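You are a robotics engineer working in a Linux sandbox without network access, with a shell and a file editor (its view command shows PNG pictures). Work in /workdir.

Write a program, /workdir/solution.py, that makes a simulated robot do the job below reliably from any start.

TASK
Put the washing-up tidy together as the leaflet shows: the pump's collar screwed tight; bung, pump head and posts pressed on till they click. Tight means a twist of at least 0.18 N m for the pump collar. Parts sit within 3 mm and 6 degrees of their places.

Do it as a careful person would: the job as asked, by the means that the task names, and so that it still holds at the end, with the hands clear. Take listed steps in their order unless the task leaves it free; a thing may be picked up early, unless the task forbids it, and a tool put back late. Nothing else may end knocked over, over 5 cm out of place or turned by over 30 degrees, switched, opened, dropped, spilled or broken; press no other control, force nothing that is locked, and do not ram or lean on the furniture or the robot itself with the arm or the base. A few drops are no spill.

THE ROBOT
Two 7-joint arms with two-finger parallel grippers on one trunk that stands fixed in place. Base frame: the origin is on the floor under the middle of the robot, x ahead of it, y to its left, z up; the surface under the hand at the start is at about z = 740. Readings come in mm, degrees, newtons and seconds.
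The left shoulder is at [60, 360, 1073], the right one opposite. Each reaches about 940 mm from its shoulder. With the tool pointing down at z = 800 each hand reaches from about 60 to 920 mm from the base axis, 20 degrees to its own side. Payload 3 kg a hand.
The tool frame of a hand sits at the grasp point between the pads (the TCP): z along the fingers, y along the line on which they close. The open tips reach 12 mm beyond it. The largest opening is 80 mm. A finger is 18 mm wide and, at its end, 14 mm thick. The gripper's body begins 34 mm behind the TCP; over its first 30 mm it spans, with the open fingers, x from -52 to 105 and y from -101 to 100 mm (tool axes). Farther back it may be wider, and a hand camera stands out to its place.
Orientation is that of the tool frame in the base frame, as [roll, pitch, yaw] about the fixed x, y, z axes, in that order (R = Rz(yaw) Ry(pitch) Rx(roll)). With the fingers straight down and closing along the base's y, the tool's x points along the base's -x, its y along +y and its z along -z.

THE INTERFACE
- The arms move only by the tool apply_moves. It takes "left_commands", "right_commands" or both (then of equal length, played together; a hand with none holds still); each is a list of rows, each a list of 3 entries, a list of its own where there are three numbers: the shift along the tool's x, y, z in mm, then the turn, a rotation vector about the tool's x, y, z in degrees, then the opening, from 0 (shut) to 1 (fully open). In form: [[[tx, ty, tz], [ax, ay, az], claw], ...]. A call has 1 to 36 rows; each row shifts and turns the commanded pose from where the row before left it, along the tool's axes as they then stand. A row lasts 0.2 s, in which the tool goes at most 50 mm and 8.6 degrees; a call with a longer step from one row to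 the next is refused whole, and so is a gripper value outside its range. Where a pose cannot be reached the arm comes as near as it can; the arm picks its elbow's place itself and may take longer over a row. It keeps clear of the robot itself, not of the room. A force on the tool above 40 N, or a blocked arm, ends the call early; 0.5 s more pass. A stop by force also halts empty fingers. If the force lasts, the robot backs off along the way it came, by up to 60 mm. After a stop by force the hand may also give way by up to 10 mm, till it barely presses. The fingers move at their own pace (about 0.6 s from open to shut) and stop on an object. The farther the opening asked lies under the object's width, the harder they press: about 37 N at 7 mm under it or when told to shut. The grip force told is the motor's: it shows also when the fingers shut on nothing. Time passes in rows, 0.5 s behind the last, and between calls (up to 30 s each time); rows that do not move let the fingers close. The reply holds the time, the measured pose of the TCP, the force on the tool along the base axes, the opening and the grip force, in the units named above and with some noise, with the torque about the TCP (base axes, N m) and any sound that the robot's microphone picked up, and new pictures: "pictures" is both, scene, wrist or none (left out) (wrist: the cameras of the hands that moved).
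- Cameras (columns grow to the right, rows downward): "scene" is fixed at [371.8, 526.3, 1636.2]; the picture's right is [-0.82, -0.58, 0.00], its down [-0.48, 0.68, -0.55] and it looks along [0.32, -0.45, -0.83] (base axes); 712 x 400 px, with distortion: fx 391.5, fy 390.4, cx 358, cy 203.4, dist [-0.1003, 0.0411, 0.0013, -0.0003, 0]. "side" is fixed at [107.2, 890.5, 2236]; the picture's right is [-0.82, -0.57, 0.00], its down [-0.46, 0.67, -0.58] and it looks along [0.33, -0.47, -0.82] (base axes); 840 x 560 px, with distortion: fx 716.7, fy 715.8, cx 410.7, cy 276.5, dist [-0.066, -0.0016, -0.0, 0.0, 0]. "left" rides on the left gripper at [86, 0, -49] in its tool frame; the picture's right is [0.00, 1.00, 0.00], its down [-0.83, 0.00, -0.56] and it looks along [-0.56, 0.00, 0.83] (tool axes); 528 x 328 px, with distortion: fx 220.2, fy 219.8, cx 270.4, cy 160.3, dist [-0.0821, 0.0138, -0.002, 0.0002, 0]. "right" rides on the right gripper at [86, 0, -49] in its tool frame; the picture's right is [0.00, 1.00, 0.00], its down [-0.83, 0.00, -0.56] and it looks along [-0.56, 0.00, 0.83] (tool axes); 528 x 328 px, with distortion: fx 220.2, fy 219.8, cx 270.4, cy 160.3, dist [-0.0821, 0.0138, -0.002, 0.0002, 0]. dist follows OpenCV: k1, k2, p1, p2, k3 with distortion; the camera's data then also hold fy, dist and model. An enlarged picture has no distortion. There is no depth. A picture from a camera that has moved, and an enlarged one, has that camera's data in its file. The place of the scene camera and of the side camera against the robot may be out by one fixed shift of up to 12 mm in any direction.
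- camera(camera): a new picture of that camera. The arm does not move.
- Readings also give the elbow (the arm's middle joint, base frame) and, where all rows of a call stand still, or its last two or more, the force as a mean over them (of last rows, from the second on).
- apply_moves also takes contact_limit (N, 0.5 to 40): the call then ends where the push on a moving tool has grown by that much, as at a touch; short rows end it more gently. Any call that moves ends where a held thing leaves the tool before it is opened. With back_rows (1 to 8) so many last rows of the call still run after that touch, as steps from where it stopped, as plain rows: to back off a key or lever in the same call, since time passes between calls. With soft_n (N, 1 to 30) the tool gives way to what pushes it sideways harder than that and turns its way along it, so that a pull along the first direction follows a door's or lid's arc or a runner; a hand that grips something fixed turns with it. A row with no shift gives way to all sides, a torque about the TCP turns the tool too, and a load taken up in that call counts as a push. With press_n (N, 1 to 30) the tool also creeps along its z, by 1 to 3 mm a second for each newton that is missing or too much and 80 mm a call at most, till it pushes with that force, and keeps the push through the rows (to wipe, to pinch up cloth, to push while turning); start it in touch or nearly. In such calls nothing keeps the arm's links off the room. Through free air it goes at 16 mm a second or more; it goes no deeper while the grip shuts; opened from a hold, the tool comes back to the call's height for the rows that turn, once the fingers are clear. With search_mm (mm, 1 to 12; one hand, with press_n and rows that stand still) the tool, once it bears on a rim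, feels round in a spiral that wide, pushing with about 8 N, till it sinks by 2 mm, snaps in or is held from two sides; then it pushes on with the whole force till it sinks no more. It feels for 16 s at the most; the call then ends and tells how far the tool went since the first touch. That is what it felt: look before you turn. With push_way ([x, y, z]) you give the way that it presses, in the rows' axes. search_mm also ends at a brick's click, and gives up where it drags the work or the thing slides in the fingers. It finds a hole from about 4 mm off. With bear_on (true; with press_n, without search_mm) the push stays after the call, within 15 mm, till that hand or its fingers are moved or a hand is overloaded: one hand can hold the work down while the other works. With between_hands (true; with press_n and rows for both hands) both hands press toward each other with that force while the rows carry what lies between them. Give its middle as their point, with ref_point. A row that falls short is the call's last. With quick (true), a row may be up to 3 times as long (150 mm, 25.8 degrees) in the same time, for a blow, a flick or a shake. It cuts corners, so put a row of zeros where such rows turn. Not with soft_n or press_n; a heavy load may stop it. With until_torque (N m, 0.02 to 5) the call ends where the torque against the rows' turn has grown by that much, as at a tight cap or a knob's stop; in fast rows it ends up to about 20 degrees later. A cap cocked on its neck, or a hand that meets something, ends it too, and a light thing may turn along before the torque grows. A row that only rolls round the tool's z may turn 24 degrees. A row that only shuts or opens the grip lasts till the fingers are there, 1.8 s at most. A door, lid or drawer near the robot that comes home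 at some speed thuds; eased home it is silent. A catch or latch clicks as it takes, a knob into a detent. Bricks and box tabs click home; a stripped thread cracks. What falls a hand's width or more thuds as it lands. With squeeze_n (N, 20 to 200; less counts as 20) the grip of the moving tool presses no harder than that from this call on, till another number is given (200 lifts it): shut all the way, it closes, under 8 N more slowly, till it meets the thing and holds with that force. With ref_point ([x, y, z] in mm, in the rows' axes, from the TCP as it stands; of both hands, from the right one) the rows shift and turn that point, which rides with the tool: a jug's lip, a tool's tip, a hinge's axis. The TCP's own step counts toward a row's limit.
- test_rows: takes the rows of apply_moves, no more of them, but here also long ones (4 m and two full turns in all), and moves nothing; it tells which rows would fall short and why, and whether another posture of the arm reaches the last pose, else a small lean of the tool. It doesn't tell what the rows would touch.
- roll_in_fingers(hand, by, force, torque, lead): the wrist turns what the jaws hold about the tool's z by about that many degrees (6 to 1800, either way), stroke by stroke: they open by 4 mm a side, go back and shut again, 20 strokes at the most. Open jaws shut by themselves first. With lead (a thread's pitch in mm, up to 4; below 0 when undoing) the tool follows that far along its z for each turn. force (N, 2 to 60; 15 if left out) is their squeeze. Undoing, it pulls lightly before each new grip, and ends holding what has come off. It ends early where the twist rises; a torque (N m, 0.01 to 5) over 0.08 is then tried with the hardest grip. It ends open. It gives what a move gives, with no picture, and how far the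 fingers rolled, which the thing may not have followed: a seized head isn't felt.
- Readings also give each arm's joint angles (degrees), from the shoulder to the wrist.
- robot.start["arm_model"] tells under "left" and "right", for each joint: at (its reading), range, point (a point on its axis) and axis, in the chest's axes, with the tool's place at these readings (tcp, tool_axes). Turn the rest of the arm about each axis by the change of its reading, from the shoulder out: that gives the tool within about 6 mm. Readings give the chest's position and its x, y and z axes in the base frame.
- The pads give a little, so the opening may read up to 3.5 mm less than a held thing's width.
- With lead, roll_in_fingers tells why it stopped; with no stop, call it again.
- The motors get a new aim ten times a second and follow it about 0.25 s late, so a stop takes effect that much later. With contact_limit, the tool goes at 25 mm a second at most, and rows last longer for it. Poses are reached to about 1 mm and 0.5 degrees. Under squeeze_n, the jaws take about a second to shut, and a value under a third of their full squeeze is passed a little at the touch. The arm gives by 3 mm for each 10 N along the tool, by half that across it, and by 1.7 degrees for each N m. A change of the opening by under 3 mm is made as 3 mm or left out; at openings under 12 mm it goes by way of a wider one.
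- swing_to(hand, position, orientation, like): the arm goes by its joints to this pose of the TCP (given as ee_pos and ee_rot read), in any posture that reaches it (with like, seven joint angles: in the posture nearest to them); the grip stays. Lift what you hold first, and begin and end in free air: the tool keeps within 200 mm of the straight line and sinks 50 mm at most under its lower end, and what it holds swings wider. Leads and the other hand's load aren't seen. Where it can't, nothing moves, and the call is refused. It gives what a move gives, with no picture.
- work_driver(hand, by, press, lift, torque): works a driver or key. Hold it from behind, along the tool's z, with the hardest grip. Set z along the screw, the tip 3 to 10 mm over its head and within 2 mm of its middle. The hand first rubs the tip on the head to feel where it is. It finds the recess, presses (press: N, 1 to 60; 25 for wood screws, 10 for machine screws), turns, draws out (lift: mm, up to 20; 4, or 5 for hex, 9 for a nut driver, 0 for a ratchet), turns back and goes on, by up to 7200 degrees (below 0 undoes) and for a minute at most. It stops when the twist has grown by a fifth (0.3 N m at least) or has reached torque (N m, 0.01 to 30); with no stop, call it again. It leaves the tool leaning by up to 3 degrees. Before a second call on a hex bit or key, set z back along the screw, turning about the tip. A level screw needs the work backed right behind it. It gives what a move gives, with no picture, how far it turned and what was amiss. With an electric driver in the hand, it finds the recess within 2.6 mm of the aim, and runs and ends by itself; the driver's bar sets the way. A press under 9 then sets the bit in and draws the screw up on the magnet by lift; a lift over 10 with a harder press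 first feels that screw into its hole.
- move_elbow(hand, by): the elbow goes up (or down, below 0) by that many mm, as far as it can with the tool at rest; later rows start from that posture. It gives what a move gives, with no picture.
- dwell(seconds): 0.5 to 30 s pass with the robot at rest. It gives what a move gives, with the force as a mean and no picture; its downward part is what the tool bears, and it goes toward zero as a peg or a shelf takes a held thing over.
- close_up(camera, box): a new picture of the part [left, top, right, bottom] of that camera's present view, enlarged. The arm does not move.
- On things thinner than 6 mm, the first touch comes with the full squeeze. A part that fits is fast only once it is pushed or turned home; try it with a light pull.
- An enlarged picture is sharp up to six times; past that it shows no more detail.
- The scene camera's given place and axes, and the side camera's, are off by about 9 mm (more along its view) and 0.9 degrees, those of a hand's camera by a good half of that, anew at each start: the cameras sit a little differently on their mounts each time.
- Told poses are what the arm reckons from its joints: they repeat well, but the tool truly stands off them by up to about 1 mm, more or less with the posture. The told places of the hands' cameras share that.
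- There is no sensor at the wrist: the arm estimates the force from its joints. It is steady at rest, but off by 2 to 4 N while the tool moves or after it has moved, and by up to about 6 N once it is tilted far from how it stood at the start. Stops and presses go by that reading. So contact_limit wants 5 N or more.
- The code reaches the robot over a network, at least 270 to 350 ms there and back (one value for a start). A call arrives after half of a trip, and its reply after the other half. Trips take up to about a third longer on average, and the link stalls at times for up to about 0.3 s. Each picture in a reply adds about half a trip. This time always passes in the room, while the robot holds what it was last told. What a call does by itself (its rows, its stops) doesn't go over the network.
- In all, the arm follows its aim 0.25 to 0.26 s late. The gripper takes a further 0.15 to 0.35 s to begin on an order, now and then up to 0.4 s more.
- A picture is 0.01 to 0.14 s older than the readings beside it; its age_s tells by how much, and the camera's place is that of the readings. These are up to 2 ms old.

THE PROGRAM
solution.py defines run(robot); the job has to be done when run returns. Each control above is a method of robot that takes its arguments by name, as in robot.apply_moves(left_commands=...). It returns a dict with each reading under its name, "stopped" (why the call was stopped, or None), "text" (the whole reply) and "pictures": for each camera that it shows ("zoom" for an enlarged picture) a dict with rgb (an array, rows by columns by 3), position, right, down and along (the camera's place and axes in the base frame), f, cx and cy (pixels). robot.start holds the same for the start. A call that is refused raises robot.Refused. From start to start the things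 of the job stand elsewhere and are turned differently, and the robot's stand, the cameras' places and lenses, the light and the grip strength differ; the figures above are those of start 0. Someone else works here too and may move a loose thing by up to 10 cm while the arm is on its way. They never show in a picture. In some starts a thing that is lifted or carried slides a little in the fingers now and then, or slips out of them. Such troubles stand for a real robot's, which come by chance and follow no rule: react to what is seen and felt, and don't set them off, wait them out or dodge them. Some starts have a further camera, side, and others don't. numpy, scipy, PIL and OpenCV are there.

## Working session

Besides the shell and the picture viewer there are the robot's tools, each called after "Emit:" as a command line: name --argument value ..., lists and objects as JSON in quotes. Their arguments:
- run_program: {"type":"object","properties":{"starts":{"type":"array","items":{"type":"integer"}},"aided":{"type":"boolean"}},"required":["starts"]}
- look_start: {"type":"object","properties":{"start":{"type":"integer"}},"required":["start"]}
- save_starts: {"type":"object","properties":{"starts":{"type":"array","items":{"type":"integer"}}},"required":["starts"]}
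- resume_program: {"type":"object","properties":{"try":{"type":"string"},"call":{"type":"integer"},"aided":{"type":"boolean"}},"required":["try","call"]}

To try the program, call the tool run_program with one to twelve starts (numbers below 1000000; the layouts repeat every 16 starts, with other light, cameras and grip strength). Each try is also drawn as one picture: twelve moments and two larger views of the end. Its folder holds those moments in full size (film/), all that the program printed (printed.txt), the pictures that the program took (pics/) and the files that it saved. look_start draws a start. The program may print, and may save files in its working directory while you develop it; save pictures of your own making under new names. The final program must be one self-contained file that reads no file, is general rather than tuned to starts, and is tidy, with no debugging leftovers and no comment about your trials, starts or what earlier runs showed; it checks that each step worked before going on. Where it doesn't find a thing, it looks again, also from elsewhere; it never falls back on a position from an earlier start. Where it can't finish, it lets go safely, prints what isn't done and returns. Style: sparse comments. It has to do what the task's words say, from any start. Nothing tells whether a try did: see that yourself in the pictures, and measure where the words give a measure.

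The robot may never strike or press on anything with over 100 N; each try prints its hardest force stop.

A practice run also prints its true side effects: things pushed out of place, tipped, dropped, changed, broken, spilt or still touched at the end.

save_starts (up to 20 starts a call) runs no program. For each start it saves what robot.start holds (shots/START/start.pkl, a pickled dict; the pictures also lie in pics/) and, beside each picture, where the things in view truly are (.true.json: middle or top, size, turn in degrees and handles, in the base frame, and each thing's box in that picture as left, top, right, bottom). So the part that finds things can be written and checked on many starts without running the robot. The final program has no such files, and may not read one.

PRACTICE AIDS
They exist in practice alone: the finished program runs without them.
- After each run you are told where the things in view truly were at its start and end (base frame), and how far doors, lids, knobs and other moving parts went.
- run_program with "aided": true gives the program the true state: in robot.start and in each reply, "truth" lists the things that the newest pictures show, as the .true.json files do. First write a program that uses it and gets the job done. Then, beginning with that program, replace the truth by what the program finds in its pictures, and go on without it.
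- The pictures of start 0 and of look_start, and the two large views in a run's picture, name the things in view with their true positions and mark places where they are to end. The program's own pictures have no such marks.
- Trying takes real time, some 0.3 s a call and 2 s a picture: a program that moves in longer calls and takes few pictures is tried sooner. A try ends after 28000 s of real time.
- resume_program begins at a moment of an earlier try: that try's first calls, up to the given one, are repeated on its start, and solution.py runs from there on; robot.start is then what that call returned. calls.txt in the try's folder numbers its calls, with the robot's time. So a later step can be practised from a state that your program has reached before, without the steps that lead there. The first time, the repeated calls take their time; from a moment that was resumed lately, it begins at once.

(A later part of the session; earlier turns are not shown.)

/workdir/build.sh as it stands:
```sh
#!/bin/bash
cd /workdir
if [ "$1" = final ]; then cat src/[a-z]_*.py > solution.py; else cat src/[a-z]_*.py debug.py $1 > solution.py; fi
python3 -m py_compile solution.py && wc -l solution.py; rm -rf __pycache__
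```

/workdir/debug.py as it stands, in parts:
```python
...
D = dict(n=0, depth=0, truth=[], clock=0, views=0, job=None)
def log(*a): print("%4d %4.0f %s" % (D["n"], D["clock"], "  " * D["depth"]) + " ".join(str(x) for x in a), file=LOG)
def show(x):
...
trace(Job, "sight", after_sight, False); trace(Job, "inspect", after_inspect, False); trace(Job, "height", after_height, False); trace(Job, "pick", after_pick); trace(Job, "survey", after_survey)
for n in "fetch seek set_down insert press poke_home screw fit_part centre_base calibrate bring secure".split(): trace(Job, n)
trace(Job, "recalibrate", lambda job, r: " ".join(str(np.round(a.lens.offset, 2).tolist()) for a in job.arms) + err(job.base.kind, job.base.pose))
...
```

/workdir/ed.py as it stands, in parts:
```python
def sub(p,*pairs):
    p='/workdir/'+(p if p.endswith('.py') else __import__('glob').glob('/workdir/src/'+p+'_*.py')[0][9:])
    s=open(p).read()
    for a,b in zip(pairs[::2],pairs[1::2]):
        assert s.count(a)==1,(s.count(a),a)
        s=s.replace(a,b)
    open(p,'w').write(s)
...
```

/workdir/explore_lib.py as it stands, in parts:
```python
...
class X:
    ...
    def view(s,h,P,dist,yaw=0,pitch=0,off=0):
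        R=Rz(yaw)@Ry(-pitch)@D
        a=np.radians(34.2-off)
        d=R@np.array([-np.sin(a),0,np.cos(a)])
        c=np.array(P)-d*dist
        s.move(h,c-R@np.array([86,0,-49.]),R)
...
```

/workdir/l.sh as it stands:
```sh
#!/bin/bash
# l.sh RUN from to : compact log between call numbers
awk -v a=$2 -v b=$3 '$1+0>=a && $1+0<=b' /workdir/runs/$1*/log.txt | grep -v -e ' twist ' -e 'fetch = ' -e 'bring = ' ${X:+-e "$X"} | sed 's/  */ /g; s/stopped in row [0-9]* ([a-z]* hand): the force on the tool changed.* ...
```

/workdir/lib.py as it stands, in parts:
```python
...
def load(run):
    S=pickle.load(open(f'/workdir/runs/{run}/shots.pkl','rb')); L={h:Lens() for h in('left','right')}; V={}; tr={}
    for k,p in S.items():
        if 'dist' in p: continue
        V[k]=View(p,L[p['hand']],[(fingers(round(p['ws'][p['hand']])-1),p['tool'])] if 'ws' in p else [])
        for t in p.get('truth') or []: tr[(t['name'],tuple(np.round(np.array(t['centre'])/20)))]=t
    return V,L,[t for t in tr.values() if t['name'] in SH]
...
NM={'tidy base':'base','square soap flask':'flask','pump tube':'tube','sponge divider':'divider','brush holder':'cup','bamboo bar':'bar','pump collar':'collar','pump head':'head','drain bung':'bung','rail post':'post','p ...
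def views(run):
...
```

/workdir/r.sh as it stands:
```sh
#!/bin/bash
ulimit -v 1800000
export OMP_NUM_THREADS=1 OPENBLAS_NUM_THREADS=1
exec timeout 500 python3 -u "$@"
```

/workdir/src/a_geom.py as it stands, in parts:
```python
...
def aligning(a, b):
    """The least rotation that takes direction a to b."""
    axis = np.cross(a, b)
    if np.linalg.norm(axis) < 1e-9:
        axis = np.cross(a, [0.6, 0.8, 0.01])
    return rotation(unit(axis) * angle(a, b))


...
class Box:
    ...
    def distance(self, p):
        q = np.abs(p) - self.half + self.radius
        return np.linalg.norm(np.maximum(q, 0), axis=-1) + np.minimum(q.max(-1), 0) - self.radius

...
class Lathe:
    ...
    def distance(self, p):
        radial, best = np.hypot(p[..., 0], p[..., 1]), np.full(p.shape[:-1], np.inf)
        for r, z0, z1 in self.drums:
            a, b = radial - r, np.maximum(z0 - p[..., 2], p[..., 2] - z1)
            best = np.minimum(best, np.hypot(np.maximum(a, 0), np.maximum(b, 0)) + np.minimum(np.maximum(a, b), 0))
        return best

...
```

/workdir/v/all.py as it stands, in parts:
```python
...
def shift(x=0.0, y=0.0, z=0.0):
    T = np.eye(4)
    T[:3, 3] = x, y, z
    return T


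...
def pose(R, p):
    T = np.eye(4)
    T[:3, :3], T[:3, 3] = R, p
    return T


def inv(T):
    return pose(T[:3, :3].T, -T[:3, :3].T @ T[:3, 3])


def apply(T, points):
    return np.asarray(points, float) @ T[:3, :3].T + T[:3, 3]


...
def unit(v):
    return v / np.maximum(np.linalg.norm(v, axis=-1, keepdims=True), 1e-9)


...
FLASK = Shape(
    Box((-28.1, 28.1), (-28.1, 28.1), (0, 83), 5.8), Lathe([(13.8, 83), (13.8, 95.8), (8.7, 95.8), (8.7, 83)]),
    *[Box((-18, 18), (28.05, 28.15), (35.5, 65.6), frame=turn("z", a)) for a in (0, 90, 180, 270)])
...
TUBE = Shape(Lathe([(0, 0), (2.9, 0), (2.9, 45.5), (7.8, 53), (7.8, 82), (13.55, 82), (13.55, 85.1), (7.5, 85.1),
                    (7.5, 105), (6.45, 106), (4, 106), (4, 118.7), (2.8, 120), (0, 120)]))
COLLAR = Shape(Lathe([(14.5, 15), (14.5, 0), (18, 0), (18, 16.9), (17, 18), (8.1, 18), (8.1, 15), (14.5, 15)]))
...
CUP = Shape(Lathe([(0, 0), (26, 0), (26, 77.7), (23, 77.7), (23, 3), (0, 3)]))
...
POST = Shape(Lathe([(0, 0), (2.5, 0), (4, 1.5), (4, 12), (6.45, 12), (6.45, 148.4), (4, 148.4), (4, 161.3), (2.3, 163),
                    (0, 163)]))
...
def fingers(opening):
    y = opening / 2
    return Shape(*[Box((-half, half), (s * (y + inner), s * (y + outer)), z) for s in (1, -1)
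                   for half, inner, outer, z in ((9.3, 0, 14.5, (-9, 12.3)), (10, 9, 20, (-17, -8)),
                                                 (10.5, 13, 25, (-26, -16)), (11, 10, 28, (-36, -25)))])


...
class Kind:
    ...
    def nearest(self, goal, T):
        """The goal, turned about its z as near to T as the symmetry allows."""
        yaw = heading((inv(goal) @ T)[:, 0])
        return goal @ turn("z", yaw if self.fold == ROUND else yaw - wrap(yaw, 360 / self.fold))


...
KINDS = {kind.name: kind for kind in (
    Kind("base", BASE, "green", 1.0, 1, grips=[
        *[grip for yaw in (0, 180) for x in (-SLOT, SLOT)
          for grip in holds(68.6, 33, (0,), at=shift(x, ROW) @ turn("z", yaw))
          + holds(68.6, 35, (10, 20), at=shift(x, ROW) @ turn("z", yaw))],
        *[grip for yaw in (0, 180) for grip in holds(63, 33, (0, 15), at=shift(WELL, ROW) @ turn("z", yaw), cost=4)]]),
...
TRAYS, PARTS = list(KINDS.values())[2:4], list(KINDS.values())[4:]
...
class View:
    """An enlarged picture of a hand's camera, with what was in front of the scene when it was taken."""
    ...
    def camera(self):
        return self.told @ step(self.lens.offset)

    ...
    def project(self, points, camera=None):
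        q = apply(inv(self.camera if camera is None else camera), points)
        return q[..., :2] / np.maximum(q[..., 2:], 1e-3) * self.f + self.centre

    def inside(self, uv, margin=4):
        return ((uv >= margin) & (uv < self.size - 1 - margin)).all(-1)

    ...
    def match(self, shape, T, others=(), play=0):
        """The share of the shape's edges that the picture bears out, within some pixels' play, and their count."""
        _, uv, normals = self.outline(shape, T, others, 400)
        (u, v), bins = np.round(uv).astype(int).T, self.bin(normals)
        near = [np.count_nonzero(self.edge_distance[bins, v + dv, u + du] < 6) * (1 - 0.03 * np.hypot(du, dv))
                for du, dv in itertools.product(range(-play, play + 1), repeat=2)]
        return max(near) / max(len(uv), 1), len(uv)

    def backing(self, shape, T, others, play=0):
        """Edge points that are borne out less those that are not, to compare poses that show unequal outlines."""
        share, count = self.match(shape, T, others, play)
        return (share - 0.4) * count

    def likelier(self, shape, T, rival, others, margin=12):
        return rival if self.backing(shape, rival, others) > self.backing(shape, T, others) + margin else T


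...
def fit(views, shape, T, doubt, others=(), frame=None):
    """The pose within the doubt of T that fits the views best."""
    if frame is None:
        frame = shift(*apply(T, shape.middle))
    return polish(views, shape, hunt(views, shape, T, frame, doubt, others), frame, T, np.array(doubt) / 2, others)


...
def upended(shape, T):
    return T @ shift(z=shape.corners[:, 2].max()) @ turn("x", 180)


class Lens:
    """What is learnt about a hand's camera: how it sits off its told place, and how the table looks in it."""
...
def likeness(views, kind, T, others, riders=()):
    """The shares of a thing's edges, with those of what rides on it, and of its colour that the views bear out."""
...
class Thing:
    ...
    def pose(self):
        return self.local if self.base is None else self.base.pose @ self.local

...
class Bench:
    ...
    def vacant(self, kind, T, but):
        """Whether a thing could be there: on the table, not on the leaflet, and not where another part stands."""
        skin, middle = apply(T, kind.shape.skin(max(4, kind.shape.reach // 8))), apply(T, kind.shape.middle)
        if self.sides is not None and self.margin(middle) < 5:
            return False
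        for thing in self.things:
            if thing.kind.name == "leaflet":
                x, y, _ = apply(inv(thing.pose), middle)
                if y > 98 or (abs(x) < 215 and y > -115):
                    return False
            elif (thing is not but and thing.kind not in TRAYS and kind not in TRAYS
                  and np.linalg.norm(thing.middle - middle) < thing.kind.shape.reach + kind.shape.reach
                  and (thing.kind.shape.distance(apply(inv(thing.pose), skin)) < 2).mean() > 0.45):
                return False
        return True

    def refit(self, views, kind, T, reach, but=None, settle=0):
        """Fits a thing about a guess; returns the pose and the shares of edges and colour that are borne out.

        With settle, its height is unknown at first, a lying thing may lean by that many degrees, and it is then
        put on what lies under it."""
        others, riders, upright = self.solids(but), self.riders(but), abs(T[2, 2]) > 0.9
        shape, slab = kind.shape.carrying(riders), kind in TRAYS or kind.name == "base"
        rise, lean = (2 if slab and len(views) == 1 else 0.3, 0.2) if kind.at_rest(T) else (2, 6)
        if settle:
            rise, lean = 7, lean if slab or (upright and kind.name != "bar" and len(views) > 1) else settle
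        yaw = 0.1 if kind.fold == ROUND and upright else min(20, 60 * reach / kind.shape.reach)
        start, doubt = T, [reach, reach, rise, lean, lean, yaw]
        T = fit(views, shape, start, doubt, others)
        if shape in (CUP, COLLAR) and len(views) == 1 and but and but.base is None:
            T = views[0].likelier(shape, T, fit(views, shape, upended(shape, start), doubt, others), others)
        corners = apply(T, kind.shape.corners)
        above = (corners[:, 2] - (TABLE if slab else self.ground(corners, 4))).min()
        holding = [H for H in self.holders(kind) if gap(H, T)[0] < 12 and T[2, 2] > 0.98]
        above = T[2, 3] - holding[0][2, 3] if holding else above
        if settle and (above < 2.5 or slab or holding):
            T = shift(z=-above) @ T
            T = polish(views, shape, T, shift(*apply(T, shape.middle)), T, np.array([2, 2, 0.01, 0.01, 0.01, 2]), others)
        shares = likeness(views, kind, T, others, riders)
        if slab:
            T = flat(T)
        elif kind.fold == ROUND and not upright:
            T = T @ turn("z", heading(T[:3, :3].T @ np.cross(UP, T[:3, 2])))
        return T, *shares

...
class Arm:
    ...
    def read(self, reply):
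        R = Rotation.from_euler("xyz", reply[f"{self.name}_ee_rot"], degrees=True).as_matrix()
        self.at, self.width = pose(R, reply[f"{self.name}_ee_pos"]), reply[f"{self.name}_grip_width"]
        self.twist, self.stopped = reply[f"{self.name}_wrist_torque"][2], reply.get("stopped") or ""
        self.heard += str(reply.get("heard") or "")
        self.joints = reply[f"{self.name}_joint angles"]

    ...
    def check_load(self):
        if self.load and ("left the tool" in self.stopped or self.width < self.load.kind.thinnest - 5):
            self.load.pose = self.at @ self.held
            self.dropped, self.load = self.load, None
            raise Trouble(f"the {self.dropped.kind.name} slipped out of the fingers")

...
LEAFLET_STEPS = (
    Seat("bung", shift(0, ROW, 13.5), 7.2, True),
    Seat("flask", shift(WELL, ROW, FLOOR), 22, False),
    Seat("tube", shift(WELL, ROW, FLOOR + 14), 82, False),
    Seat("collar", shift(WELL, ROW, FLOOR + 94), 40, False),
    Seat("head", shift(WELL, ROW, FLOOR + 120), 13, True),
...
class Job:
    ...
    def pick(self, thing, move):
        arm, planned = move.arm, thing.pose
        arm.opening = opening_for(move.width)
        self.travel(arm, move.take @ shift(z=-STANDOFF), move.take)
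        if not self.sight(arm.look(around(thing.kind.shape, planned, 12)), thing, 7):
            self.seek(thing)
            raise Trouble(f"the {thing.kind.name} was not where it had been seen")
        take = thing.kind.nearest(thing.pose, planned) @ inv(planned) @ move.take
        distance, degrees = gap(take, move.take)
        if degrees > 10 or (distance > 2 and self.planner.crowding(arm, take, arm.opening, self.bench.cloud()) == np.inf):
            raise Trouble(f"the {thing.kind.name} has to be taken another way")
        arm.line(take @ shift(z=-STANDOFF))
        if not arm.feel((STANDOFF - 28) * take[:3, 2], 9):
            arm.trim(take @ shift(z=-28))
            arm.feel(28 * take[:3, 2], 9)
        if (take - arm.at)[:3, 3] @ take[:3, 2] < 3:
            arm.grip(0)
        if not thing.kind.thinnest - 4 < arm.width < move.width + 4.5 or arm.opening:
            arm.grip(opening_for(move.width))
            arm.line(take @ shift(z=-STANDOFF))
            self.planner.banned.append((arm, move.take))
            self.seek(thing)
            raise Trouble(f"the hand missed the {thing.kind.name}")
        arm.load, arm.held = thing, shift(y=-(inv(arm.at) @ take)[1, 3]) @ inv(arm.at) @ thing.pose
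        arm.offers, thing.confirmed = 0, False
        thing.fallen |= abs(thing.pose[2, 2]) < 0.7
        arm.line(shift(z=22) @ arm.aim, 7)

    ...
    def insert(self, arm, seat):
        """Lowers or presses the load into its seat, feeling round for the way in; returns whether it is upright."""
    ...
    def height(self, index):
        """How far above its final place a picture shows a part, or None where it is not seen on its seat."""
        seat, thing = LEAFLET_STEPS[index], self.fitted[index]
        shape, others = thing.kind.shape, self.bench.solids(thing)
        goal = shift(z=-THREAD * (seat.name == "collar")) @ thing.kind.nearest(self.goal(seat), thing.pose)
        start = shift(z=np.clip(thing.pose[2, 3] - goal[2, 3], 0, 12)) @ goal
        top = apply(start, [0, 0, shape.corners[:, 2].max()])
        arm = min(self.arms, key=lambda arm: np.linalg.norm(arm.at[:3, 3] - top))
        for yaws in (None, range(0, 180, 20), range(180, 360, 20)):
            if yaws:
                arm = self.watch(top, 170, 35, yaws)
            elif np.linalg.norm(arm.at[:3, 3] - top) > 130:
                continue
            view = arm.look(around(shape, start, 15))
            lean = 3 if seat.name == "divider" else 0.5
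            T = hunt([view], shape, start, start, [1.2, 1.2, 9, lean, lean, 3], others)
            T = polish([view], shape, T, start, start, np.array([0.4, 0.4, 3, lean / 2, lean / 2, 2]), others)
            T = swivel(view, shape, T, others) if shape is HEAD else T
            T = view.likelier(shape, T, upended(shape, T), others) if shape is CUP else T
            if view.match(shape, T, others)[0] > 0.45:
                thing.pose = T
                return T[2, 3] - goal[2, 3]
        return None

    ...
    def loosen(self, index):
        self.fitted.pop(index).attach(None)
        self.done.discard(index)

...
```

```bash
cd /workdir && cat lib.py && cat ed.py && cat > t1.py <<'EOF'
from lib import *
import glob
for run in sorted(glob.glob('runs/0[34]*/')):
    name=run.split('/')[1]
    import os,re
    if not os.path.exists(run+'views.pkl') or int(name[:3])<33: continue
    try: vs=views(name)
    except Exception as e: print(name,e); continue
    for k,v in enumerate(vs):
        pass
    print(name,len(vs), type(vs[0])); break
EOF
./r.sh t1.py
```

```text
import glob,pickle,json,time,os
os.environ['OMP_NUM_THREADS']='1'
exec(compile(''.join(open(f).read() for f in sorted(glob.glob('/workdir/src/[a-z]_*.py'))),'/workdir/v/all.py','exec'))
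open('/workdir/v/all.py','w').write(''.join(open(f).read() for f in sorted(glob.glob('/workdir/src/[a-z]_*.py'))))
np.set_printoptions(suppress=True,precision=2,linewidth=200)
SH={'tidy base':BASE,'square soap flask':FLASK,'pump tube':TUBE,'sponge divider':DIVIDER,'brush holder':CUP,'bamboo bar':BAR,'pump collar':COLLAR,'pump head':HEAD,'drain bung':BUNG,'rail post':POST,'pump insert':PUMP_TRAY,'rail insert':RAIL_TRAY,'tidy leaflet':LEAFLET}
def overlay(v,items,sc=1,col=(255,0,255),name='',others=()):
    im=cv2.resize(v.rgb[:,:,::-1],None,fx=sc,fy=sc,interpolation=cv2.INTER_CUBIC)
    for sh,T in items:
        _,uv,_=v.outline(sh,T,others,1500)
        for u in np.round((uv+.5)*sc-.5).astype(int): im[u[1]:u[1]+1+(sc>1.6),u[0]:u[0]+1+(sc>1.6)]=col
    im=im[::-1,::-1].copy(); cv2.putText(im,name,(3,14),0,.5,(0,255,255),1)
    return im
def sheet(ims,cols,f='/workdir/v/a.png'):
    ims=list(ims)
    while len(ims)%cols: ims.append(ims[0]*0)
    cv2.imwrite(f,np.vstack([np.hstack(ims[i:i+cols]) for i in range(0,len(ims),cols)]))
def load(run):
    S=pickle.load(open(f'/workdir/runs/{run}/shots.pkl','rb')); L={h:Lens() for h in('left','right')}; V={}; tr={}
    for k,p in S.items():
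        if 'dist' in p: continue
        V[k]=View(p,L[p['hand']],[(fingers(round(p['ws'][p['hand']])-1),p['tool'])] if 'ws' in p else [])
        for t in p.get('truth') or []: tr[(t['name'],tuple(np.round(np.array(t['centre'])/20)))]=t
    return V,L,[t for t in tr.values() if t['name'] in SH]
def truepose(t,tilt=None):
    sh=SH[t['name']]; T=turn('z',t['yaw']); mid=sh.middle.copy()
    if t['name']=='pump head': mid=np.array([0,-13,14])
    if t['name']=='tidy leaflet': mid=np.array([0,0,133])
    if tilt is not None: T=T@tilt
    return shift(*(np.array(t['centre'])-T[:3,:3]@mid))@T
NM={'tidy base':'base','square soap flask':'flask','pump tube':'tube','sponge divider':'divider','brush holder':'cup','bamboo bar':'bar','pump collar':'collar','pump head':'head','drain bung':'bung','rail post':'post','pump insert':'pump tray','rail insert':'rail tray','tidy leaflet':'leaflet'}
def views(run):
    out={}; f=open(glob.glob(f'/workdir/runs/{run}*')[0]+'/views.pkl','rb'); L={h:Lens() for h in('left','right')}
    while True:
        try: d=pickle.load(f)
        except EOFError: break
        d['pic']['rgb']=cv2.imdecode(d['jpg'],1); v=View(d['pic'],L[d['hand']],[(fingers(round(d['width'])),d['at'])]); v.d=d; v.n=len(out)+1; out[v.n]=v
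        L[d['hand']].offset=d['offset']
        if d['wood'] is not None: L[d['hand']].wood=d['wood']
    return out,L
MN={v:k for k,v in NM.items()}
def sub(p,*pairs):
    p='/workdir/'+(p if p.endswith('.py') else __import__('glob').glob('/workdir/src/'+p+'_*.py')[0][9:])
    s=open(p).read()
    for a,b in zip(pairs[::2],pairs[1::2]):
        assert s.count(a)==1,(s.count(a),a)
        s=s.replace(a,b)
    open(p,'w').write(s)
def between(p,a,b,new):
    p='/workdir/'+(p if p.endswith('.py') else __import__('glob').glob('/workdir/src/'+p+'_*.py')[0][9:])
    s=open(p).read(); assert s.count(a)==1,(s.count(a),a); i=s.index(a); j=s.index(b,i) if b else len(s)
    open(p,'w').write(s[:i]+new+s[j:])
033_start28 2 <class 'dict'>
```

```bash
cd /workdir && cat > t1.py <<'EOF'
from lib import *
import sys
rows=[]
for run in sorted(glob.glob('runs/0[34]*/')):
    name=run.split('/')[1]
    if not os.path.exists(run+'views.pkl') or int(name[:3])<35: continue
    f=open(run+'views.pkl','rb'); n=0
    while True:
        try: d=pickle.load(f)
        except EOFError: break
        n+=1
        for kind in ('cup','collar'):
            ts=[t for t in d['truth'] if NM.get(t['name'])==kind]
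            th=[T for k,T in d['things'] if k==kind]
            if not ts or not th or d['load']==kind or d['wood'] is None: continue
            t=ts[0]; sh=KINDS[kind].shape
            if t['tilt'] not in (0,180) or abs(th[0][2,2])<.98 or np.linalg.norm(apply(th[0],sh.middle)-t['centre'])>4: continue
            if np.linalg.norm(np.array(d['pic']['position'])-t['centre'])>230: continue
            if kind=='collar' and t['centre'][2]>800: continue
            L=Lens(); L.offset=d['offset']; L.wood=d['wood']; d['pic']['rgb']=cv2.imdecode(d['jpg'],1)
            v=View(d['pic'],L,[(fingers(round(d['width'])),d['at'])])
            T=th[0] if (th[0][2,2]>0)==(t['tilt']==0) else upended(sh,th[0])
            uv=v.project(apply(T,sh.corners))
            if v.inside(uv).mean()<.9 or np.ptp(uv,axis=0).max()<100: continue
            others=[(KINDS[k].shape,P) for k,P in d['things'] if k!=kind]+([(KINDS[d['load']].shape,d['at']@d['held'])] if d['load'] else [])
            doubt=[7,7,.3,.2,.2,.1]
            A=fit([v],sh,T,doubt,others); B=fit([v],sh,upended(sh,T),doubt,others)
            eye=apply(inv(A),v.camera[:3,3]); h=sh.corners[:,2].max()
            c=max(unit(eye-[0,0,h])[2],-unit(eye)[2])
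            print(name,n,kind,t['tilt'],'cos %.2f diff %.0f'%(c,v.backing(sh,A,others)-v.backing(sh,B,others)),'m %.2f'%v.match(sh,A,others)[0])
EOF
./r.sh t1.py > /tmp/t1.txt; wc -l /tmp/t1.txt; sort -k3,3 -k4,4n -k6,6n /tmp/t1.txt | awk '{printf "%s/%s/%s:%s:%s  ", substr($3,1,3),$4,$6,$8,$10} END{print ""}' | fold -w 4000
```

```text
89 /tmp/t1.txt
col/0/0.80:115:0.86  col/0/0.81:112:0.87  col/0/0.81:112:0.95  col/0/0.81:114:0.95  col/0/0.82:110:0.88  col/0/0.82:113:0.90  col/0/0.82:119:0.88  col/0/0.82:112:0.93  col/0/0.82:106:0.88  col/0/0.83:103:0.86  col/0/0.83:106:0.85  col/0/0.83:115:0.92  col/0/0.83:116:0.92  col/0/0.91:99:0.86  col/0/0.99:100:0.87  col/180/0.76:15:0.68  col/180/0.81:14:0.63  col/180/0.81:32:0.74  col/180/0.82:23:0.41  col/180/0.82:27:0.74  col/180/0.83:20:0.70  col/180/0.83:24:0.72  col/180/0.97:69:0.72  col/180/0.97:74:0.77  col/180/0.97:75:0.77  col/180/0.97:55:0.79  col/180/0.98:61:0.80  cup/0/0.05:-10:0.50  cup/0/0.06:22:0.85  cup/0/0.06:31:0.91  cup/0/0.07:34:0.94  cup/0/0.08:27:0.83  cup/0/0.08:17:0.82  cup/0/0.11:35:0.96  cup/0/0.41:25:0.84  cup/0/0.65:36:0.98  cup/0/0.66:40:0.97  cup/0/0.76:38:0.98  cup/0/0.76:39:0.96  cup/0/0.77:41:0.99  cup/0/0.77:37:0.96  cup/0/0.77:39:0.96  cup/0/0.77:39:0.98  cup/0/0.77:32:0.95  cup/0/0.77:34:0.98  cup/0/0.77:40:0.97  cup/0/0.77:39:0.96  cup/0/0.77:39:0.97  cup/0/0.77:39:0.97  cup/0/0.77:40:0.95  cup/0/0.77:39:0.97  cup/0/0.77:35:0.97  cup/0/0.78:37:0.96  cup/0/0.78:36:0.96  cup/0/0.78:37:0.96  cup/0/0.78:24:0.89  cup/0/0.78:35:0.96  cup/0/0.78:39:0.94  cup/0/0.78:40:0.95  cup/0/0.78:38:0.98  cup/0/0.78:37:0.96  cup/0/0.79:33:0.94  cup/0/0.79:36:0.96  cup/0/0.79:36:0.96  cup/0/0.81:13:0.37  cup/0/0.86:30:0.90  cup/0/0.87:40:0.95  cup/0/0.87:47:0.98  cup/0/0.87:37:0.95  cup/0/0.87:35:0.89  cup/0/0.88:44:0.96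  cup/180/0.05:-21:0.80  cup/180/0.06:-29:0.89  cup/180/0.08:-28:0.89  cup/180/0.09:-14:0.83  cup/180/0.10:-30:0.92  cup/180/0.10:-5:0.77  cup/180/0.10:1:0.40  cup/180/0.10:-17:0.86  cup/180/0.10:-23:0.88  cup/180/0.11:-31:0.81  cup/180/0.33:2:0.78  cup/180/0.39:-5:0.85  cup/180/0.89:35:0.88  cup/180/0.89:34:0.84  cup/180/0.89:37:0.85  cup/180/0.89:35:0.84  cup/180/0.89:35:0.87  cup/180/0.89:35:0.86  
```

```bash
cd /workdir && cat > e1.py <<'EOF'
from ed import *
sub('c', '''    def likelier(self, shape, T, rival, others, margin=12):''', '''    def faces(self, shape, T):
        """Whether the picture looks well at one end of a thing, and so can tell an open end from a closed one."""
        return abs(unit(apply(inv(T), self.camera[:3, 3]) - shape.middle)[2]) > 0.65

    def likelier(self, shape, T, rival, others, margin=12):''')
sub('d', "if shape in (CUP, COLLAR) and len(views) == 1 and but and but.base is None:",
         "if shape in (CUP, COLLAR) and len(views) == 1 and but and but.base is None and views[0].faces(shape, T):",
 '''            elif (thing is not but and thing.kind not in TRAYS and kind not in TRAYS
                  and np.linalg.norm(thing.middle - middle) < thing.kind.shape.reach + kind.shape.reach
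                  and (thing.kind.shape.distance(apply(inv(thing.pose), skin)) < 2).mean() > 0.45):
                return False
''', '''            elif (thing is not but and thing.kind not in TRAYS and kind not in TRAYS
                  and np.linalg.norm(thing.middle - middle) < thing.kind.shape.reach + kind.shape.reach):
                # A like thing nearby lends its edges to a guess before or behind it.
                near = 20 if thing.kind is kind else 2
                if (thing.kind.shape.distance(apply(inv(thing.pose), skin)) < near).mean() > 0.45:
                    return False
''')
sub('g', '''            T = view.likelier(shape, T, upended(shape, T), others) if shape is CUP else T
            if view.match(shape, T, others)[0] > 0.45:
''', '''            T = view.likelier(shape, T, upended(shape, T), others) if shape is CUP else T
            if view.match(shape, T, others)[0] > 0.45 and (shape is not CUP or view.faces(shape, T)):
''',
'''        arm.offers, thing.confirmed = 0, False
''', '''        if thing.kind.shape in (FLASK, CUP, TUBE, POST):
            # The jaws turn a long thing square to themselves.
            arm.held = aligning(arm.held[:3, 2], unit(arm.held[:3, 2] * [1, 0, 1]), 4) @ arm.held
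        arm.offers, thing.confirmed = 0, False
''')
EOF
grep -n 'def aligning' -A8 src/a_geom.py; grep -n 'def pose' -A8 src/a_geom.py; grep -n 'def distance' -A8 src/a_geom.py
```

```text
73:def aligning(a, b):
74-    """The least rotation that takes direction a to b."""
75-    axis = np.cross(a, b)
76-    if np.linalg.norm(axis) < 1e-9:
77-        axis = np.cross(a, [0.6, 0.8, 0.01])
78-    return rotation(unit(axis) * angle(a, b))
79-
80-
81-def heading(v):
35:def pose(R, p):
36-    T = np.eye(4)
37-    T[:3, :3], T[:3, 3] = R, p
38-    return T
39-
40-
41-def inv(T):
42-    return pose(T[:3, :3].T, -T[:3, :3].T @ T[:3, 3])
43-
143:    def distance(self, p):
144-        q = np.abs(p) - self.half + self.radius
145-        return np.linalg.norm(np.maximum(q, 0), axis=-1) + np.minimum(q.max(-1), 0) - self.radius
146-
147-    def hulls(self):
148-        return [np.array(list(itertools.product((-1, 1), repeat=3))) * (self.half - 0.3 * self.radius)]
149-
150-    def skin(self, pitch):
151-        axes = [np.linspace(-h, h, int(2 * h / pitch) + 2) for h in self.half - 0.25 * self.radius]
--
208:    def distance(self, p):
209-        radial, best = np.hypot(p[..., 0], p[..., 1]), np.full(p.shape[:-1], np.inf)
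210-        for r, z0, z1 in self.drums:
211-            a, b = radial - r, np.maximum(z0 - p[..., 2], p[..., 2] - z1)
212-            best = np.minimum(best, np.hypot(np.maximum(a, 0), np.maximum(b, 0)) + np.minimum(np.maximum(a, b), 0))
213-        return best
214-
215-    def hulls(self):
216-        a = np.arange(16) * np.pi / 8
--
259:    def distance(self, points):
260-        return np.min([s.distance(apply(b, points)) for s, b in zip(self.solids, self.backs)], axis=0)
261-
262-    def hides(self, eye, points, slack=0.4):
263-        length = np.linalg.norm(points - eye, axis=1)
264-        rays = (points - eye) / length[:, None]
265-        hidden = np.zeros(len(points), bool)
266-        for solid, back in zip(self.solids, self.backs):
267-            e, r = apply(back, eye), rays @ back[:3, :3].T
```

```bash
cd /workdir && grep -h 'height = ' runs/03[3-9]*/log.txt runs/040*/log.txt | grep -v None | sed 's/.*height = [-0-9.]* \([a-z]*\)<.* m \([0-9.]*\).*/\1 \2/' | sort -k1,1 -k2,2n | awk '{n[$1]++; if(n[$1]<=6) s[$1]=s[$1]" "$2} END{for(k in s) print k, n[k], s[k]}'; grep -h ' refit ' runs/03[3-9]*/log.txt runs/040*/log.txt | sed 's/.*refit \([a-z]*\) \([0-9.]*\)\/\([0-9.]*\).*/\1 \2 \3/' | awk '$2>0.6' | sort -k1,1 -k3,3n | awk '{n[$1]++; if(n[$1]<=8) s[$1]=s[$1]" "$3} END{for(k in s) print k, n[k], s[k]}'
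```

```text
bung 16  0.56 0.65 0.65 0.67 0.67 0.69
divider 31  0.68 0.69 0.71 0.73 0.73 0.76
flask 15  0.81 0.84 0.87 0.87 0.87 0.88
tube 15  0.74 0.74 0.75 0.76 0.76 0.77
cup 14  0.77 0.85 0.90 0.91 0.94 0.95
post 30  0.48 0.49 0.74 0.80 0.80 0.82
head 18  0.60 0.76 0.76 0.76 0.77 0.77
collar 28  0.67 0.76 0.80 0.81 0.82 0.82
bar 12  0.66 0.81 0.83 0.89 0.90 0.91
bung 81  0.74 0.80 0.80 0.81 0.81 0.81 0.82 0.82
divider 74  0.34 0.38 0.41 0.42 0.47 0.47 0.47 0.57
flask 70  0.38 0.39 0.39 0.40 0.40 0.41 0.41 0.41
base 169  0.00 0.00 0.00 0.00 0.00 0.00 0.29 0.30
leaflet 29  0.62 0.63 0.64 0.64 0.64 0.65 0.68 0.69
tube 56  0.43 0.45 0.47 0.53 0.55 0.60 0.61 0.64
cup 74  0.25 0.37 0.40 0.41 0.42 0.47 0.48 0.49
post 67  0.25 0.29 0.31 0.31 0.33 0.34 0.34 0.34
head 30  0.31 0.32 0.33 0.33 0.36 0.40 0.53 0.54
collar 52  0.29 0.31 0.37 0.37 0.38 0.45 0.46 0.48
bar 31  0.03 0.04 0.09 0.09 0.10 0.13 0.17 0.19
```

```bash
cd /workdir && python3 - <<'EOF'
s=open('e1.py').read()
s=s.replace('''            if view.match(shape, T, others)[0] > 0.45 and (shape is not CUP or view.faces(shape, T)):
''','''            edges, colour = likeness([view], thing.kind, T, others)
            if edges + min(colour, 0.15) > 0.6 and (shape is not CUP or view.faces(shape, T)):
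''').replace("aligning(arm.held[:3, 2], unit(arm.held[:3, 2] * [1, 0, 1]), 4) @ arm.held","pose(aligning(arm.held[:3, 2], unit(arm.held[:3, 2] * [1, 0, 1])), 0) @ arm.held")
s+='''
sub('g', """        upright = self.insert(arm, seat)
""", """        try:
            upright = self.insert(arm, seat)
        except Trouble:
            if arm.dropped and self.fell_in(index, thing):
                arm.dropped = None
                return True
            raise
""", """    def fasten(self, index, thing):
""", """    def fell_in(self, index, thing):
        \\"\\"\\"Whether a part that slipped out of the fingers over its seat has dropped into it.\\"\\"\\"
        goal = thing.kind.nearest(self.goal(LEAFLET_STEPS[index]), thing.pose)
        if np.linalg.norm((goal - thing.pose)[:2, 3]) < 15:
            thing.pose = shift(z=3) @ goal
            self.fasten(index, thing)
            if self.height(index) is None:
                self.loosen(index)
        return index in self.fitted

    def fasten(self, index, thing):
""")
'''
open('e1.py','w').write(s)
EOF
python3 e1.py && ./build.sh && X='~ apply' ./l.sh 040_start20 540 600 200 | head -50
```

```text
2253 solution.py
541 1134 refit head 0.56/0.79 moved [-0.6 -1.1 -1.2 -0.7 0.3 0.1]
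541 1134 sight = True head<732.4 277.0 752.5 t79.9 y124.8> truth-est [-0.2 -0.8 -1.7] tilt 76 dyaw -15.8 
541 1134 fit_part = False [4s]
541 1134 fit_part 4
541 1134 fetch head
541 1134 fitting = (Move(14.7 left w17 <733.1 278.4 760.8 t29.9 y60.6> -> <620.3 173.0 873.0 t0.0 y-179.7>) True) 
541 1134 pick head<732.4 277.0 752.5 t79.9 y124.8> Move(14.7 left w17 <733.1 278.4 760.8 t29.9 y60.6> -> <620.3 173.0 873.0 t0.0 y-179.7>)
544 1138 refit head 0.54/0.70 moved [ 1.4 2.3 3.3 5.5 -2. -1.1]
544 1138 sight = True head<731.8 281.2 752.5 t79.9 y118.8> truth-est [-0.1 -3.1 -1.6] tilt 76 dyaw -9.8 
553 1154 pick = None w 16.4 j [ -29 65 41 77 -14 66 -119] 
553 1154 insert left head
553 1154 bring left (<620.3 173.0 873.0 t0.0 y-179.7>) 37
556 1162 inspect = v103 head<618.0 174.4 908.1 t0.4 y172.2> held [ 2.6 -1. -2.1 0.1 0.5 -7.7] m 0.84 truth-est [ 0.3 0.7 -1. ] tilt 2 dyaw -0.2 
556 1162 refit tube 0.00/0.00 moved [ 0. 0. 0. -0. 0. -0.]
556 1162 sight = False tube<620.2 172.7 767.0 t0.1 y-29.6> truth-est [-0.3 0.1 0. ] tilt 0 dyaw 1.6 
556 1162 TROUBLE the tube is not where it was
556 1162 seek base<531.9 160.2 740.0 t0.0 y-179.7>
564 1180 search = (1.00 <530.5 158.4 740.0 t0.0 y-179.9>) base [4s]
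564 1180 fit_part 4
564 1180 insert left head
564 1180 bring left (<618.9 170.9 873.0 t0.0 y-179.9>) 37
569 1194 inspect = v106 head<618.6 171.0 910.1 t0.2 y-180.0> held [ 2.3 -0.9 -2.1 -0. 0.5 -7.6] m 0.70 truth-est [ 0.4 0.1 -1.2] tilt 1 dyaw -0.0 
569 1194 refit tube 0.00/0.00 moved [ 0. 0. 0. 0. -0. -0.]
569 1194 sight = True tube<618.9 170.7 767.0 t0.1 y-29.8> truth-est [1.1 2.2 0. ] tilt 0 dyaw 1.8 
576 1206 press left 3.60 28
578 1211 press = True 
578 1211 insert = True 
580 1214 TROUBLE the left arm fell short of its aim
580 1214 fit_part 4
580 1214 secure 4
581 1214 height = 0.48 head<618.8 171.5 873.5 t0.1 y-179.0> m 0.93 truth-est [ 0.4 0.5 -0.5] tilt 0 dyaw 0.0 
581 1214 fit_part = True 
581 1214 fit_part 5
581 1214 fetch divider
581 1214 fitting = (Move(11.9 right w62 <615.5 -105.0 800.0 t20.0 y-90.1> -> <555.5 170.5 753.0 t0.0 y-179.9>) True) [3s]
581 1214 fitting = (Move(30.7 left w62 <611.5 -174.7 801.0 t39.0 y90.8> -> <450.0 -361.3 741.9 t86.0 y90.0>) False) [5s]
581 1214 pick divider<615.5 -105.0 745.0 t0.0 y-90.1> Move(11.9 right w62 <615.5 -105.0 800.0 t20.0 y-90.1> -> <555.5 170.5 753.0 t0.0 y-179.9>)
586 1234 refit divider 0.85/0.47 moved [-1.3 -1.3 -0. -0. -0. 0. ]
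586 1234 sight = True divider<614.2 -103.7 745.0 t0.0 y-90.1> truth-est [ 0.8 -0.3 0.6] tilt 0 dyaw 0.1 
595 1249 pick = None w 61.6 j [-13 37 35 119 -2 24 -74] 
595 1249 insert right divider
595 1249 bring right (<555.5 170.5 753.0 t0.0 y-179.9>) 48
597 1254 DROPPED divider <586.7 24.9 854.4 t14.1 y-132.4>
597 1254 TROUBLE the divider slipped out of the fingers
597 1254 seek divider<582.6 20.6 798.7 t6.2 y-132.6>
```

```bash
cd /workdir && sed -i 's/for n in "fetch seek set_down/for n in "shove clear_round topple fell_in straighten fetch seek set_down/' debug.py && cat > drop2.py <<'EOF'

DROPS = set(range(11))
_insert, _bring = Job.insert, Job.bring
def insert(self, arm, seat):
    k = [i for i, s in enumerate(LEAFLET_STEPS) if s is seat][0]
    D["drop"] = k in DROPS; DROPS.discard(k)
    try: return _insert(self, arm, seat)
    finally: D["drop"] = False
def bring(self, arm, goals, rise):
    goal = _bring(self, arm, goals, rise)
    if D.get("drop"):
        D["drop"] = False
        arm.opening = min(80, arm.width + 16); rows = arm.rows([arm.aim] * 4)
        arm.read(self.robot.apply_moves(**rows, pictures="none"))
        log("DROPPED", arm.load.kind.name, show(arm.at))
        arm.stopped = "left the tool"; arm.check_load()
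    return goal
Job.insert, Job.bring = insert, bring
EOF
./build.sh drop2.py
```

```text
2271 solution.py
```

Emit:
run_program --starts '[19,21,24]' --aided true

```text
start 19: the program ran to its end; ended at 1171 s after 495 calls; force stops 0; side effects: none; picture: runs/041_start19/film.png
truly, at the start (base frame, mm): tidy base middle [700.0, 2.0, 758.0], turned -131.0 degrees; square soap flask middle [948.0, 182.0, 788.0], turned -121.0 degrees; pump tube middle [820.0, 247.0, 809.0], turned -96.0 degrees; sponge divider middle [747.0, -355.0, 777.0], turned -96.0 degrees; sponge divider middle [739.0, -435.0, 777.0], turned -96.0 degrees; brush holder middle [838.0, -344.0, 784.0], turned -96.0 degrees; bamboo bar middle [572.0, -297.0, 752.0], turned -5.0 degrees; pump collar middle [728.0, 368.0, 754.0], turned -96.0 degrees; pump head middle [803.0, 352.0, 759.0], turned 125.0 degrees; drain bung middle [753.0, 242.0, 754.0], turned 41.0 degrees; rail post middle [850.0, -436.0, 827.0], turned -96.0 degrees; rail post middle [844.0, -490.0, 827.0], turned -96.0 degrees; pump insert middle [751.0, 305.0, 785.0], turned -96.0 degrees; rail insert middle [758.0, -397.0, 749.0], turned -96.0 degrees
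truly, at the end (base frame, mm): tidy base middle [492.0, -1.0, 758.0], turned 90.0 degrees; square soap flask middle [948.0, 182.0, 788.0], turned -121.0 degrees; pump tube middle [525.0, 240.0, 750.0], turned 2.0 degrees; sponge divider middle [747.0, -355.0, 777.0], turned -96.0 degrees; sponge divider middle [739.0, -435.0, 777.0], turned -96.0 degrees; brush holder middle [838.0, -344.0, 784.0], turned -96.0 degrees; bamboo bar middle [572.0, -297.0, 752.0], turned -5.0 degrees; pump collar middle [728.0, 368.0, 754.0], turned -96.0 degrees; pump head middle [803.0, 352.0, 759.0], turned 125.0 degrees; drain bung middle [504.0, -2.0, 767.0], turned 149.0 degrees; rail post middle [850.0, -436.0, 827.0], turned -96.0 degrees; rail post middle [844.0, -490.0, 827.0], turned -96.0 degrees
Trying again: the hand missed the bung
Trying again: the bung slipped out of the fingers
Trying again: the left arm fell short of its aim
Trying again: the left arm fell short of its aim
Trying again: the left arm fell short of its aim
Trying again: the left arm fell short of its aim
Trying again: the left arm fell short of its aim
Trying again: the left arm fell short of its aim
Trying again: the left arm fell short of its aim
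Trying again: the left arm fell short of its aim
Trying again: the left arm fell short of its aim
Trying again: the left arm fell short of its aim
Trying again: the left arm fell short of its aim
Trying again: the left arm fell short of its aim
Trying again: the left arm fell short of its aim
Trying again: the left arm fell short of its aim
Trying again: the left arm fell short of its aim
Trying again: the flask was not where it had been seen
Not done: flask, tube, collar, head, divider, divider, cup, post, post, bar.

start 21: the program ran to its end; ended at 1369 s after 641 calls; force stops 0; side effects: none; picture: runs/041_start21/film.png
truly, at the start (base frame, mm): tidy base middle [734.0, 73.0, 758.0], turned -82.0 degrees; square soap flask middle [871.0, 498.0, 788.0], turned -168.0 degrees; pump tube middle [790.0, 345.0, 809.0], turned -92.0 degrees; sponge divider middle [686.0, -249.0, 777.0], turned -87.0 degrees; sponge divider middle [690.0, -329.0, 777.0], turned -87.0 degrees; brush holder middle [507.0, -14.0, 779.0], turned 86.0 degrees; bamboo bar middle [606.0, -293.0, 758.0], turned -87.0 degrees; pump collar middle [731.0, 461.0, 754.0], turned 179.0 degrees; pump head middle [705.0, 376.0, 759.0], turned 82.0 degrees; drain bung middle [684.0, 331.0, 759.0], turned -92.0 degrees; rail post middle [799.0, -314.0, 827.0], turned -87.0 degrees; rail post middle [802.0, -369.0, 827.0], turned -87.0 degrees; rail insert middle [703.0, -289.0, 749.0], turned -87.0 degrees; pump insert middle [716.0, 398.0, 785.0], turned -92.0 degrees; tidy leaflet middle [965.0, -125.0, 873.0], turned -90.0 degrees
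truly, at the end (base frame, mm): tidy base middle [550.0, 159.0, 758.0], turned 150.0 degrees; square soap flask middle [632.0, 125.0, 801.0], turned 59.0 degrees; pump tube middle [632.0, 125.0, 827.0], turned -92.0 degrees; sponge divider middle [577.0, 157.0, 785.0], turned -30.0 degrees; sponge divider middle [535.0, 182.0, 785.0], turned -30.0 degrees; brush holder middle [480.0, 213.0, 792.0], turned -177.0 degrees; bamboo bar middle [529.0, 123.0, 908.0], turned -30.0 degrees; pump collar middle [632.0, 125.0, 847.0], turned 114.0 degrees; pump head middle [638.0, 136.0, 888.0], turned 151.0 degrees; drain bung middle [556.0, 169.0, 767.0], turned 89.0 degrees; rail post middle [438.0, 175.0, 836.0], turned 83.0 degrees; rail post middle [620.0, 70.0, 836.0], turned -51.0 degrees; pump insert middle [716.0, 398.0, 785.0], turned -92.0 degrees
Trying again: the bung slipped out of the fingers
Trying again: the bung slipped out of the fingers
Trying again: the bung has to be taken another way
Trying again: the flask slipped out of the fingers
The tidy is assembled.

start 24: the program ran to its end; ended at 1459 s after 713 calls; force stops 0; side effects: none; picture: runs/041_start24/film.png
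truly, at the start (base frame, mm): tidy base middle [596.0, -48.0, 758.0], turned -3.0 degrees; square soap flask middle [854.0, 213.0, 788.0], turned 6.0 degrees; pump tube middle [713.0, 250.0, 809.0], turned -92.0 degrees; sponge divider middle [603.0, -354.0, 777.0], turned -82.0 degrees; sponge divider middle [614.0, -433.0, 777.0], turned -82.0 degrees; brush holder middle [697.0, -180.0, 779.0], turned -118.0 degrees; bamboo bar middle [466.0, -253.0, 746.0], turned 18.0 degrees; pump collar middle [616.0, 344.0, 754.0], turned 6.0 degrees; pump head middle [644.0, 227.0, 759.0], turned 4.0 degrees; drain bung middle [608.0, 235.0, 759.0], turned -92.0 degrees; rail post middle [722.0, -409.0, 827.0], turned -82.0 degrees; rail post middle [729.0, -463.0, 827.0], turned -82.0 degrees; pump insert middle [639.0, 303.0, 785.0], turned -92.0 degrees; rail insert middle [624.0, -392.0, 749.0], turned -82.0 degrees
truly, at the end (base frame, mm): tidy base middle [611.0, -4.0, 758.0], turned -63.0 degrees; square soap flask middle [561.0, 68.0, 801.0], turned 26.0 degrees; pump tube middle [561.0, 68.0, 827.0], turned 169.0 degrees; sponge divider middle [589.0, 12.0, 785.0], turned -63.0 degrees; sponge divider middle [612.0, -32.0, 795.0], turned 116.0 degrees; brush holder middle [641.0, -88.0, 792.0], turned -99.0 degrees; bamboo bar middle [648.0, 15.0, 908.0], turned 117.0 degrees; pump collar middle [561.0, 68.0, 847.0], turned -28.0 degrees; pump head middle [549.0, 62.0, 887.0], turned -61.0 degrees; drain bung middle [601.0, -10.0, 767.0], turned -124.0 degrees; rail post middle [697.0, -79.0, 836.0], turned -108.0 degrees; rail post middle [601.0, 108.0, 836.0], turned -62.0 degrees; rail insert middle [624.0, -392.0, 749.0], turned -82.0 degrees; pump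 insert middle [640.0, 302.0, 785.0], turned -92.0 degrees
Trying again: the bung slipped out of the fingers
Trying again: the hand missed the bung
Trying again: the bung slipped out of the fingers
Trying again: the bung was not where it had been seen
Trying again: the hand missed the bung
Trying again: the hand missed the bung
Trying again: the hand missed the bung
Trying again: the hand missed the bung
Trying again: the base is not where it was
Trying again: the flask slipped out of the fingers
Trying again: the flask has to be taken another way
The tidy is assembled.
```

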